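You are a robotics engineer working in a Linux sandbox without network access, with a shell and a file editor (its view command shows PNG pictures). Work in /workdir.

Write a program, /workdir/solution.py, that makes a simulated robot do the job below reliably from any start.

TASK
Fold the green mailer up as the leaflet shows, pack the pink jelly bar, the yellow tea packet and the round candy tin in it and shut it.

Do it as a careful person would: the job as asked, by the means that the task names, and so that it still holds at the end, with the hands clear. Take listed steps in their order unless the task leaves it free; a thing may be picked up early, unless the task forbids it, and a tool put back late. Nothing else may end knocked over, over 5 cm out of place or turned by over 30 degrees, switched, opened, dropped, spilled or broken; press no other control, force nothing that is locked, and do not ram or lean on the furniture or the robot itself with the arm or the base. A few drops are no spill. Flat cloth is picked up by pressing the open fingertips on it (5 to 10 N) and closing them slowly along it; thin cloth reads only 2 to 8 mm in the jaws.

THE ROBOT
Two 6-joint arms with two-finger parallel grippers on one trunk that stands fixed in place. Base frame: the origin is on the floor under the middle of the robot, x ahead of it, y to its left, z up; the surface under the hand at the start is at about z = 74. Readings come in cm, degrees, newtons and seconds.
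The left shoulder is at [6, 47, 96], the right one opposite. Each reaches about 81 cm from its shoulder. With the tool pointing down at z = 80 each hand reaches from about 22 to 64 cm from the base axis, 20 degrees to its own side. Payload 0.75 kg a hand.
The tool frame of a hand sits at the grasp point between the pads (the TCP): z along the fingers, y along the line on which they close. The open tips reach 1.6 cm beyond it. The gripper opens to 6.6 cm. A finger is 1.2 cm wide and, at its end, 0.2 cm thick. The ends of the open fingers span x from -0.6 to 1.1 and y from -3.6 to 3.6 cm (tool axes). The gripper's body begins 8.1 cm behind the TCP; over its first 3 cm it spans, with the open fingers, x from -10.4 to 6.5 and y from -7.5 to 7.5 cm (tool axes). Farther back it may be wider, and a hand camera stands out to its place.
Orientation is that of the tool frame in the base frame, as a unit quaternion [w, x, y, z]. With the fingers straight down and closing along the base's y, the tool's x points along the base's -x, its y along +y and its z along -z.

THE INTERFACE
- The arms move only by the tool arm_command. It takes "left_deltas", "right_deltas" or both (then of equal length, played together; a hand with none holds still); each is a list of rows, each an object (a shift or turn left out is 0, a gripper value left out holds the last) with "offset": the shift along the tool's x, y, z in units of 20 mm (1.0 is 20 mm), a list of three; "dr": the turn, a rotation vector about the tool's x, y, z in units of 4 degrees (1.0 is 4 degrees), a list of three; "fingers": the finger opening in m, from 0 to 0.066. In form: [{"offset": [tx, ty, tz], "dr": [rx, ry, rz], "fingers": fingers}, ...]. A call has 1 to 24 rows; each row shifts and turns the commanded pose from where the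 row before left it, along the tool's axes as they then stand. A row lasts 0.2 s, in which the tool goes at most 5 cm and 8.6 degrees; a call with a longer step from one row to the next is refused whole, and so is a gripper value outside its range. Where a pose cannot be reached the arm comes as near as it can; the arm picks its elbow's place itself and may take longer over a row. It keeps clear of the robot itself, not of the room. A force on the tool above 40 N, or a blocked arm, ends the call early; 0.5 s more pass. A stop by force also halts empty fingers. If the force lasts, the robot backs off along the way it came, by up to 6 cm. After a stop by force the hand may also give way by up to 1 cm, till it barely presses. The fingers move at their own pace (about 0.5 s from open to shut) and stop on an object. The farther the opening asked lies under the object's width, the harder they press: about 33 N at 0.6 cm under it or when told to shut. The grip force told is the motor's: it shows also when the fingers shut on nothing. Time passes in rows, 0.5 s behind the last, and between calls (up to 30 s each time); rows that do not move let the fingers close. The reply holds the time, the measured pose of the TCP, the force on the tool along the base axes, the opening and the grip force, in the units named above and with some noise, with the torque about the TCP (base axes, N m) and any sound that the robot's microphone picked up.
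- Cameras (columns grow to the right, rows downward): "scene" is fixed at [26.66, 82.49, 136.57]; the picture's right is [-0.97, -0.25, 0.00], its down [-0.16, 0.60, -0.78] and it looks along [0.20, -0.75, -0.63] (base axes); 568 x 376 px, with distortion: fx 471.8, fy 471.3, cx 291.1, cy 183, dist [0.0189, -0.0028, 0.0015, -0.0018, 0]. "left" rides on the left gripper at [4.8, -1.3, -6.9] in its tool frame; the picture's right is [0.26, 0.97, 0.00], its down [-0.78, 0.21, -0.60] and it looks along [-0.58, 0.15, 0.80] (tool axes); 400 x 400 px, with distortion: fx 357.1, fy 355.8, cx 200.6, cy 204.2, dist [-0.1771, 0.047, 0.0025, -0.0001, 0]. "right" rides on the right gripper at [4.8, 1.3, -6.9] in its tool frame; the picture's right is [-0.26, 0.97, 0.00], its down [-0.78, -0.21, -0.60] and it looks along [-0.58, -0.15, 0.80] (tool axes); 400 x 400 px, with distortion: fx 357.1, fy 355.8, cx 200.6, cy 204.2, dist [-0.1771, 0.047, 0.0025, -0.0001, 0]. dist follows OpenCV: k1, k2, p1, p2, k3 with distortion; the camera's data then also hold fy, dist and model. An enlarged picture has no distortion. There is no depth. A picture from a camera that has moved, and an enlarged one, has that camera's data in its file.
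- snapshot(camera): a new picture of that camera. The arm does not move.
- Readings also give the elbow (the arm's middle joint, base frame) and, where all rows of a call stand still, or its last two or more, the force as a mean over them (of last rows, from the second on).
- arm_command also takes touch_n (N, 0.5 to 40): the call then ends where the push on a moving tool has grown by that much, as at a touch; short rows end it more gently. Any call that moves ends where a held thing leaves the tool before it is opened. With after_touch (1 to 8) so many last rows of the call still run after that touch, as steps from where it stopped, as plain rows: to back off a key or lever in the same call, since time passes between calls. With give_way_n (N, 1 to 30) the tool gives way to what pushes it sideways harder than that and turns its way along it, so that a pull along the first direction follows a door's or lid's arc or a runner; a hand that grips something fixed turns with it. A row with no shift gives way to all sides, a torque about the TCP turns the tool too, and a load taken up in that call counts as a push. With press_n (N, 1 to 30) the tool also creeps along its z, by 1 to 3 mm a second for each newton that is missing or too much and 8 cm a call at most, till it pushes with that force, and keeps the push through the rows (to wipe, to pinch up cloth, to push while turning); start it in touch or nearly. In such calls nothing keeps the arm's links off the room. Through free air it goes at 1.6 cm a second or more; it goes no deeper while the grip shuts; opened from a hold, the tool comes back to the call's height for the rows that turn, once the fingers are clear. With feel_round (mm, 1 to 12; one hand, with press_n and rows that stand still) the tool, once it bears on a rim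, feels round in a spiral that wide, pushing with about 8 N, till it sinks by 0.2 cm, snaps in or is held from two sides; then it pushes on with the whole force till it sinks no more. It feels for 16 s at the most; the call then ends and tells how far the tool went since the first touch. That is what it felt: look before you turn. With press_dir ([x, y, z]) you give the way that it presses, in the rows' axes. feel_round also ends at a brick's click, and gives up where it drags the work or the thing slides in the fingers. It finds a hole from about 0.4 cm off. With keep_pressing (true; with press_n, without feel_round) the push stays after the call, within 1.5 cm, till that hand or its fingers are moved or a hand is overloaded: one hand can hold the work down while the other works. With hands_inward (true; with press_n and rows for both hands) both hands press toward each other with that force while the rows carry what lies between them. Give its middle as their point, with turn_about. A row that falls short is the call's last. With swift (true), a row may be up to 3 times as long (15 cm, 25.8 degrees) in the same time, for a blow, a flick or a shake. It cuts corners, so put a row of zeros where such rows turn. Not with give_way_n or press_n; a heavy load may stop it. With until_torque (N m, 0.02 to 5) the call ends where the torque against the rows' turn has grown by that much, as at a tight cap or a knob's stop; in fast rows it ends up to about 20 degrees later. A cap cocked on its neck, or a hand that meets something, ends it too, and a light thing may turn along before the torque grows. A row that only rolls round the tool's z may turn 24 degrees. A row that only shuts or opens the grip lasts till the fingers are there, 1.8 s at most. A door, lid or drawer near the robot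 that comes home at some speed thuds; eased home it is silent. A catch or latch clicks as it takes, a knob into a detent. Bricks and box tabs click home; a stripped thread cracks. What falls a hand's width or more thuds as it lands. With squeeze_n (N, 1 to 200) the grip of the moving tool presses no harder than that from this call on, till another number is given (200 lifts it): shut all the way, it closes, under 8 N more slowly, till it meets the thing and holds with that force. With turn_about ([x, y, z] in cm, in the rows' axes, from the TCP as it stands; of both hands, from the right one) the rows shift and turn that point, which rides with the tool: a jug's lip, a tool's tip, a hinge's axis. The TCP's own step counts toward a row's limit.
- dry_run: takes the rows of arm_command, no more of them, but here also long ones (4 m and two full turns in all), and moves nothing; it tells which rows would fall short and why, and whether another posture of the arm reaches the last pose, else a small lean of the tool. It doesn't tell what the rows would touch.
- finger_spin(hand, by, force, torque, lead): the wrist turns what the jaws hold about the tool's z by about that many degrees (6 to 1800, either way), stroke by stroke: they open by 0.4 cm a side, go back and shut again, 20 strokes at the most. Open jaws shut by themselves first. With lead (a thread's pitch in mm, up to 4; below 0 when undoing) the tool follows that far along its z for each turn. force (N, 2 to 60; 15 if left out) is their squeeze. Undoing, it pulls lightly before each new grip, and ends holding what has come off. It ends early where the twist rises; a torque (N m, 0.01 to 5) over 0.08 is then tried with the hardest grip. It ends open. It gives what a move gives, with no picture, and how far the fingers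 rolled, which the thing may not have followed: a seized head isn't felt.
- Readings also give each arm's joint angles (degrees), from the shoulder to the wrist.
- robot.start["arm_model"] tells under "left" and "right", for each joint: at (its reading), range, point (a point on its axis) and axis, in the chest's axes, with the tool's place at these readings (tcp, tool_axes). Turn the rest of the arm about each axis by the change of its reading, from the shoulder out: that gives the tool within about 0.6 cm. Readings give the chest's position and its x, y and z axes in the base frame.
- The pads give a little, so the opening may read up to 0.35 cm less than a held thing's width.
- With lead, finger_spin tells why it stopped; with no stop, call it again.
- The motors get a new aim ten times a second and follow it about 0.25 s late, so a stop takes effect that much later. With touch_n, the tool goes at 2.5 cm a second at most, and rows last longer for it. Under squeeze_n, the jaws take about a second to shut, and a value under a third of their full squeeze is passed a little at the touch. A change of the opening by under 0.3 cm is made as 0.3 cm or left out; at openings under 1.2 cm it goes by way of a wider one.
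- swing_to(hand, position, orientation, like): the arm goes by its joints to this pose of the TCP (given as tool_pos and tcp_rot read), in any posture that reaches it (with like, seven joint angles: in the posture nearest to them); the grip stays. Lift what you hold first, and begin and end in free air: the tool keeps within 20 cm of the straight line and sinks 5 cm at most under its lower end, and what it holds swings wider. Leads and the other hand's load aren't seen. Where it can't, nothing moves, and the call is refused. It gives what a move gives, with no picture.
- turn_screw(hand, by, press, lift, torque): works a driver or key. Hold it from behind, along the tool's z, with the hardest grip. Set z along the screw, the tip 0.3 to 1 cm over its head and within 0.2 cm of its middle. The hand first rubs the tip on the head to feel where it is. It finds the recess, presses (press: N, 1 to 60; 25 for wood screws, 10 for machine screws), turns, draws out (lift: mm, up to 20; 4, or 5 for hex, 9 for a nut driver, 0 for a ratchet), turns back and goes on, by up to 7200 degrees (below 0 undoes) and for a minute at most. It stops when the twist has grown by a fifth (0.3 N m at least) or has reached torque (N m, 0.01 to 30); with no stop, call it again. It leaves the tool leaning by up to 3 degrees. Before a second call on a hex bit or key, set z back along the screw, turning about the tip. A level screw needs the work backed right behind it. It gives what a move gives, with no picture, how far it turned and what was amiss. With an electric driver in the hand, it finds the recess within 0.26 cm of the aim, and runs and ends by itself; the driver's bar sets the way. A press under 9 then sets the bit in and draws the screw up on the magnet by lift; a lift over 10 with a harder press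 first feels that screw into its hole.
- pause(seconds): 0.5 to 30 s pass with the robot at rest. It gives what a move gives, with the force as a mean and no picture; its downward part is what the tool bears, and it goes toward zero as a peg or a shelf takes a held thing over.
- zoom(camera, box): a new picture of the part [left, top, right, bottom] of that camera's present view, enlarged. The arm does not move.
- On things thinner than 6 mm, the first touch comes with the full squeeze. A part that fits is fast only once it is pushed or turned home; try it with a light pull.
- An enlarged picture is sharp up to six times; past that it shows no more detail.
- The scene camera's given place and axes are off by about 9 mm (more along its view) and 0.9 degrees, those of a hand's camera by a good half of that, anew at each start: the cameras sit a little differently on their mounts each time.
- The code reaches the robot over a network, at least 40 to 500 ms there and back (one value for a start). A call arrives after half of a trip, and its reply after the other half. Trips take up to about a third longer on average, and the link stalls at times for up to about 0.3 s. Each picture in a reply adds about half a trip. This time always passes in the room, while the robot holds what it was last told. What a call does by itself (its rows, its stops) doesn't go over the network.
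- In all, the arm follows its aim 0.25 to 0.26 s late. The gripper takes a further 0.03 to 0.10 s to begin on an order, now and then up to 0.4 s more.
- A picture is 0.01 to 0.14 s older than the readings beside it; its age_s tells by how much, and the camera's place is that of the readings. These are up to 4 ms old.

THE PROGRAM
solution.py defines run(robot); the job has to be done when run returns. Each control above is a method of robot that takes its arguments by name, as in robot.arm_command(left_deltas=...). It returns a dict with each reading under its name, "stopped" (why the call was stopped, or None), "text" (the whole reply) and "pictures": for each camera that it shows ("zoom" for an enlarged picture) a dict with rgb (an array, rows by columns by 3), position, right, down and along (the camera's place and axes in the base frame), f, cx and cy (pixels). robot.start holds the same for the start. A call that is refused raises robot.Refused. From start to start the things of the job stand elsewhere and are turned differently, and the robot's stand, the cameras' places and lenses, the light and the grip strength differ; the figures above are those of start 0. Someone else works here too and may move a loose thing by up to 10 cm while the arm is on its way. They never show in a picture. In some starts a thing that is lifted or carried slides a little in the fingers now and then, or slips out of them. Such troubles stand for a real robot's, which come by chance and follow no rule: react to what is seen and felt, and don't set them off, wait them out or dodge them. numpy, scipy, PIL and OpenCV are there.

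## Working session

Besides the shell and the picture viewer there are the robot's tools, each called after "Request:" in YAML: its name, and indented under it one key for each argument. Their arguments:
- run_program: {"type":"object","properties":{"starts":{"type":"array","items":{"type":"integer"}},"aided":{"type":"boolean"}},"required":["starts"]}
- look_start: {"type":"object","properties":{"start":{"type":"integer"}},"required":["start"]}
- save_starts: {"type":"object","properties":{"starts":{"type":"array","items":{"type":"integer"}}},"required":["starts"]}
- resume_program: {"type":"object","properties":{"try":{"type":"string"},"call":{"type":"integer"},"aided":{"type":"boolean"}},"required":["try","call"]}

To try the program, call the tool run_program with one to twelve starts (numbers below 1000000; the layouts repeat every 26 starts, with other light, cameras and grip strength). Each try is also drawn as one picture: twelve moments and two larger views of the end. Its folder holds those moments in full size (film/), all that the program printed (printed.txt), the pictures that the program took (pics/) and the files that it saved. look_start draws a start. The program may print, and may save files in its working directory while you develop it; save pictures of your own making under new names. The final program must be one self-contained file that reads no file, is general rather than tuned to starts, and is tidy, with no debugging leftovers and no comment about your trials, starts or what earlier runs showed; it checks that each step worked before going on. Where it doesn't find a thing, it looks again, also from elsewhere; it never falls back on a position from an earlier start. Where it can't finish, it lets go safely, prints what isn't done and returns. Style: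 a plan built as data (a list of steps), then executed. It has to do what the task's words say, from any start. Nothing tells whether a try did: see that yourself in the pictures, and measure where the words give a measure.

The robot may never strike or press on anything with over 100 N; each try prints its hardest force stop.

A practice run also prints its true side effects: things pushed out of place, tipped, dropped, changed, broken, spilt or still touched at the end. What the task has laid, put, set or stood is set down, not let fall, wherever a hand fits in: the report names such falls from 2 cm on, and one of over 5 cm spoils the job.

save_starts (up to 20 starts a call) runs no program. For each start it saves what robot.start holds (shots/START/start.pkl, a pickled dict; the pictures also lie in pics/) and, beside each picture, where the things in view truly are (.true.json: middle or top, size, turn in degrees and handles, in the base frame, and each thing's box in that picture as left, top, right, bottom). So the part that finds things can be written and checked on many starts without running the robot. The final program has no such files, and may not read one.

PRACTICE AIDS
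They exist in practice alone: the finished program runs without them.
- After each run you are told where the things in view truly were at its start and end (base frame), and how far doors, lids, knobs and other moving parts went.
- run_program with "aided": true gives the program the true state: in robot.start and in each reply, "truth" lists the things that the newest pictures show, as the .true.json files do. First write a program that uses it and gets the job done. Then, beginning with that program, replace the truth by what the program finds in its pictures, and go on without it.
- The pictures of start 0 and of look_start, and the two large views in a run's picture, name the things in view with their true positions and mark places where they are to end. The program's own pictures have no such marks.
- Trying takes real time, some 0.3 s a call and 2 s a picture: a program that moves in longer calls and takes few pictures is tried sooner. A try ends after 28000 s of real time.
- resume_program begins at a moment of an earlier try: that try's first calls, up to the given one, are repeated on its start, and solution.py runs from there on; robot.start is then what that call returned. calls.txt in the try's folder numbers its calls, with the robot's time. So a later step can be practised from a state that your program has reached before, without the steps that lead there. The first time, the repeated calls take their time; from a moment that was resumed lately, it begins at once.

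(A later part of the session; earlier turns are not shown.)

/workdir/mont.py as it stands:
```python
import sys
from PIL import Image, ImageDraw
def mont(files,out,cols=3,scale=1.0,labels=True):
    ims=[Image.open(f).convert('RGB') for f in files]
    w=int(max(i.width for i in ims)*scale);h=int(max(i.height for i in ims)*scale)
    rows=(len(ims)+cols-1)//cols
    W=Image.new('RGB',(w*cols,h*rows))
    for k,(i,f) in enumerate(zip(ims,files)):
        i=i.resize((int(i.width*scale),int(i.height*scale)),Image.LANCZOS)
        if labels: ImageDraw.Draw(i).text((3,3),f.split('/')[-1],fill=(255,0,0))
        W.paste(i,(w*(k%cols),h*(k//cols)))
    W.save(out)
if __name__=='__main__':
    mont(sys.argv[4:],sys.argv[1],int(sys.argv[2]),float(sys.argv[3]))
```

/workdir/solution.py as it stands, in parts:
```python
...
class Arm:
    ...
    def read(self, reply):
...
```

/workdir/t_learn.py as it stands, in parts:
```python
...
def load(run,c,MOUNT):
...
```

View /workdir/v/end.png

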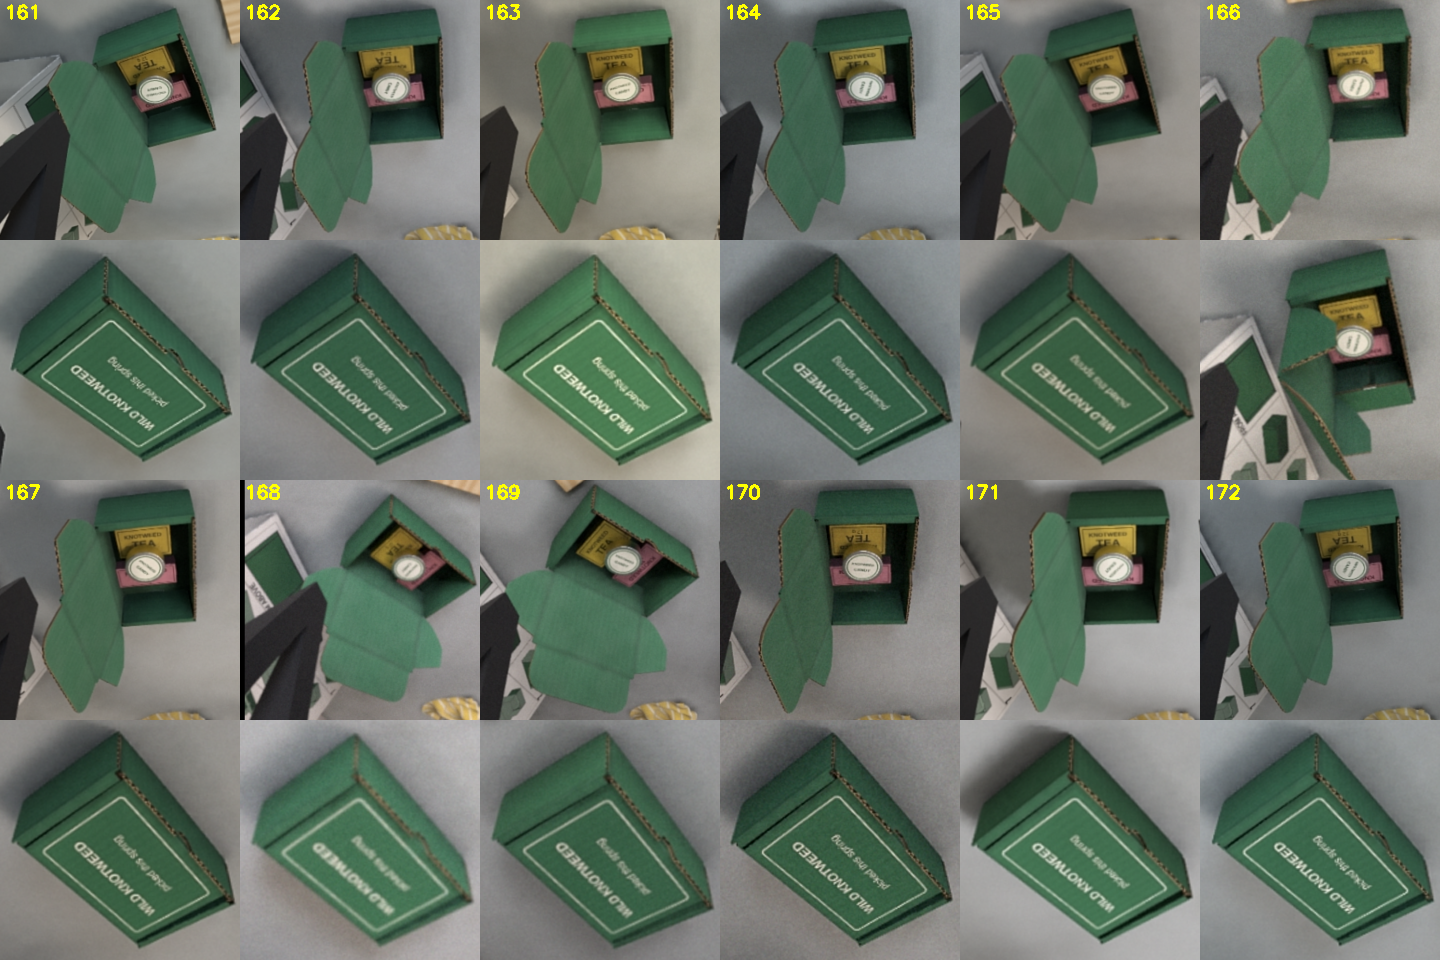

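View /workdir/runs/096_start175/film.png

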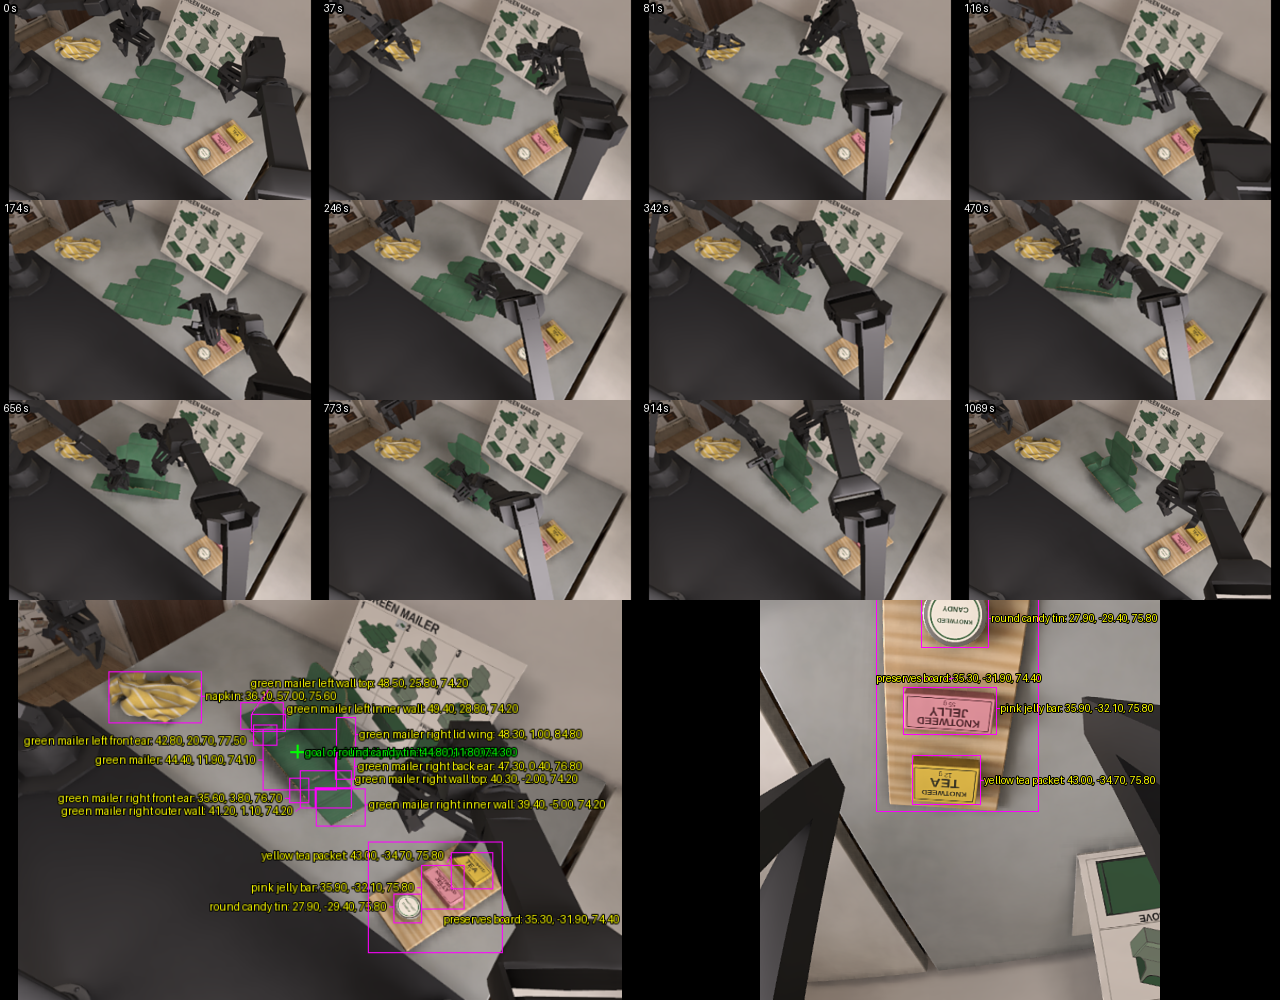

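```bash
cd /workdir && sed -i 's/^    top=\[js/    if not low: continue\n    top=[js/' t_end.py && python t_end.py 096; P=runs/096_start175/pics; python mont.py v/a.png 4 0.9 $P/383_left.png $P/384_right.png $P/393_right.png $P/401_left.png $P/402_right.png $P/411_right.png $P/413_right.png $P/421_left.png; tail -42 runs/096_start175/calls.txt | awk '{printf "%s:%s:%s ", $1,$2,substr($4,1,4)}'
```

```text
404:970.8:arm_ 405:973.7:arm_ 406:974.5:swin 407:977.7:arm_ 408:978.6:swin 409:982.0:arm_ 410:982.1:snap 411:982.3:snap 412:988.3:arm_ 413:991.0:arm_ 414:991.1:snap 415:991.3:snap 416:999.8:arm_ 417:1002.8:arm_ 418:1005.3:arm_ 419:1005.4:snap 420:1008.3:arm_ 421:1008.4:snap 422:1012.0:arm_ 423:1014.9:arm_ 424:1017.7:arm_ 425:1018.5:swin 426:1021.7:arm_ 427:1022.6:swin 428:1025.8:arm_ 429:1025.9:snap 430:1026.1:snap 431:1031.9:arm_ 432:1034.8:arm_ 433:1034.9:snap 434:1035.1:snap 435:1042.6:arm_ 436:1045.7:arm_ 437:1048.2:arm_ 438:1048.3:snap 439:1052.1:arm_ 440:1055.0:arm_ 441:1057.8:arm_ 442:1058.6:swin 443:1063.9:arm_ 444:1064.8:swin 445:1069.4:arm_ 
```

View /workdir/v/end.png

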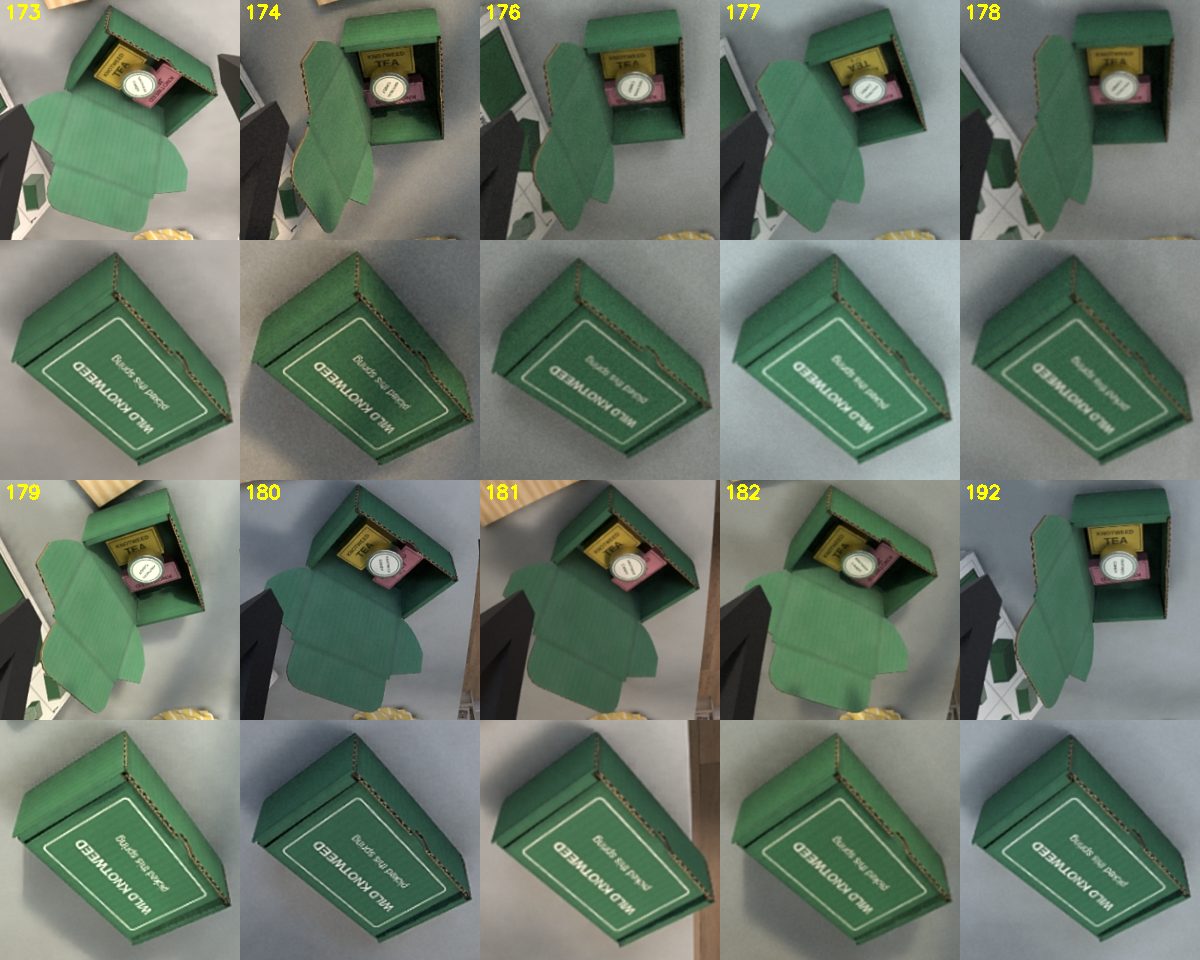

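View /workdir/v/a.png

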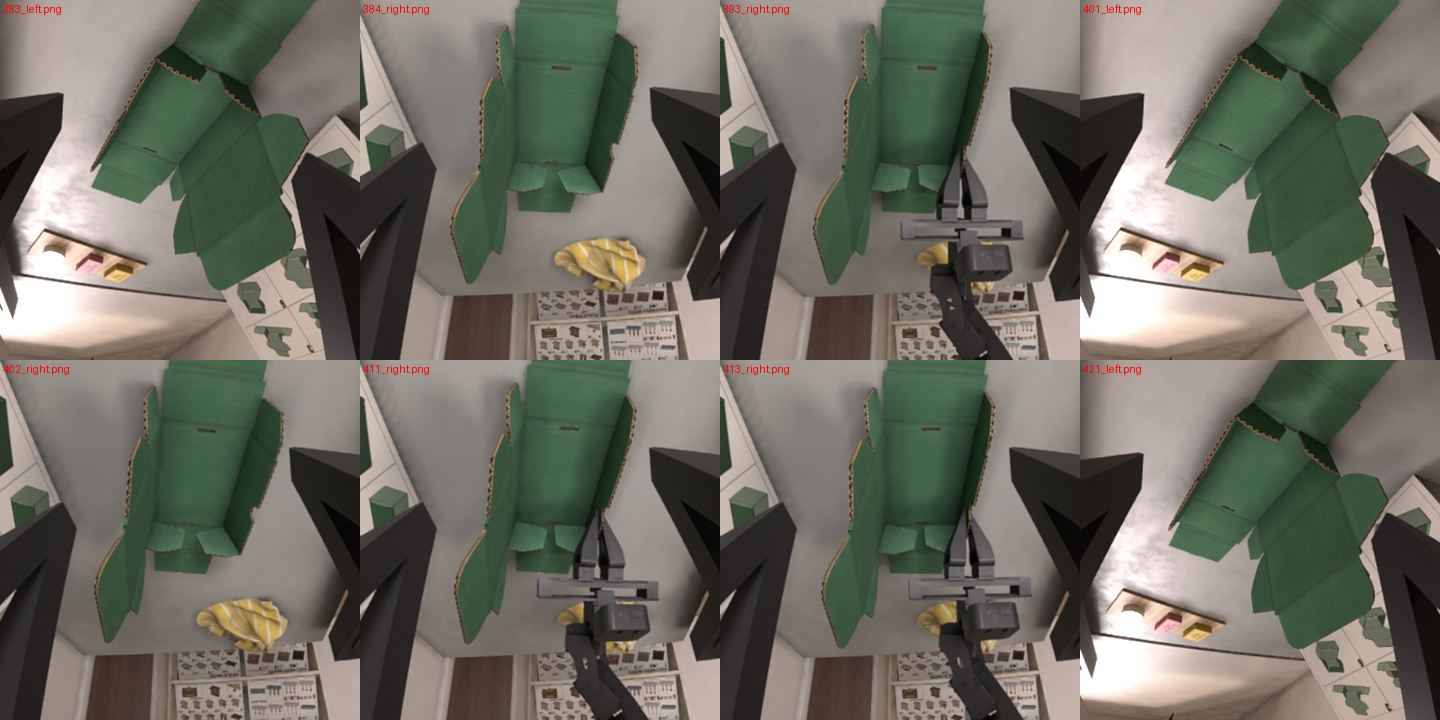

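```bash
cd /workdir && sed -n 1,12p t_end.py; python - <<'E'
import glob,json,os
for d in sorted(glob.glob('runs/096_start*')):
    js=sorted(glob.glob(d+'/pics/*_right.json'))
    low=[(os.path.basename(j)[:3],[round(v) for v in json.load(open(j))['position']]) for j in js if int(os.path.basename(j)[:3])>70 and json.load(open(j))['position'][2]<95]
    print(d[-3:], len(low), low, repr(open(d+'/printed.txt').read()[:30]) if os.path.exists(d+'/printed.txt') else '')
E
cmp solution.py old/final_096.py && cmp solution.py runs/096_start192/solution.py && echo "solution.py is the tested file"
```

```text
import sys,glob,json,os,cv2,numpy as np
tiles=[]
for d in sorted(sum((glob.glob(f'runs/{r}_start*') for r in sys.argv[1:]),[]),key=lambda d:(d[:8],int(d.split('start')[1]))):
    js=sorted(glob.glob(d+'/pics/*_right.json'))
    js=[j for j in js if not j.endswith('true.json')]
    top=[j for j in js if json.load(open(j))['along'][2]<-0.83 and json.load(open(j))['position'][2]>102]
    low=[k for k,j in enumerate(js) if json.load(open(j))['position'][2]<95]
    if not low: continue
    top=[js[min(low[-1]+1,len(js)-1)]]
    col=[]
    for j in (top[-1],js[-1]):
        im=cv2.imread(j.replace('.json','.png'))
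173 3 [('331', [39, -10, 91]), ('361', [49, -8, 92]), ('381', [30, -9, 92])] ''
174 3 [('325', [39, -20, 91]), ('344', [49, -17, 92]), ('364', [31, -19, 91])] ''
175 0 [] 'Stopped: stopped in row 13 (ri'
176 3 [('394', [38, -23, 92]), ('413', [46, -18, 91]), ('433', [29, -24, 91])] ''
177 4 [('325', [40, -24, 92]), ('344', [47, -26, 91]), ('357', [45, -26, 91]), ('376', [32, -20, 92])] ''
178 3 [('341', [35, -21, 92]), ('361', [46, -19, 92]), ('380', [27, -19, 92])] ''
179 3 [('337', [36, -15, 92]), ('355', [45, -9, 92]), ('377', [28, -17, 92])] ''
180 4 [('346', [49, -9, 92]), ('367', [56, -9, 92]), ('388', [37, -9, 92]), ('400', [38, -10, 92])] ''
181 3 [('332', [53, -10, 91]), ('352', [58, -8, 91]), ('374', [42, -13, 91])] ''
182 3 [('340', [44, -16, 91]), ('359', [55, -14, 92]), ('389', [36, -14, 92])] ''
192 3 [('347', [33, -19, 92]), ('367', [46, -17, 91]), ('387', [27, -18, 92])] ''
solution.py is the tested file
```

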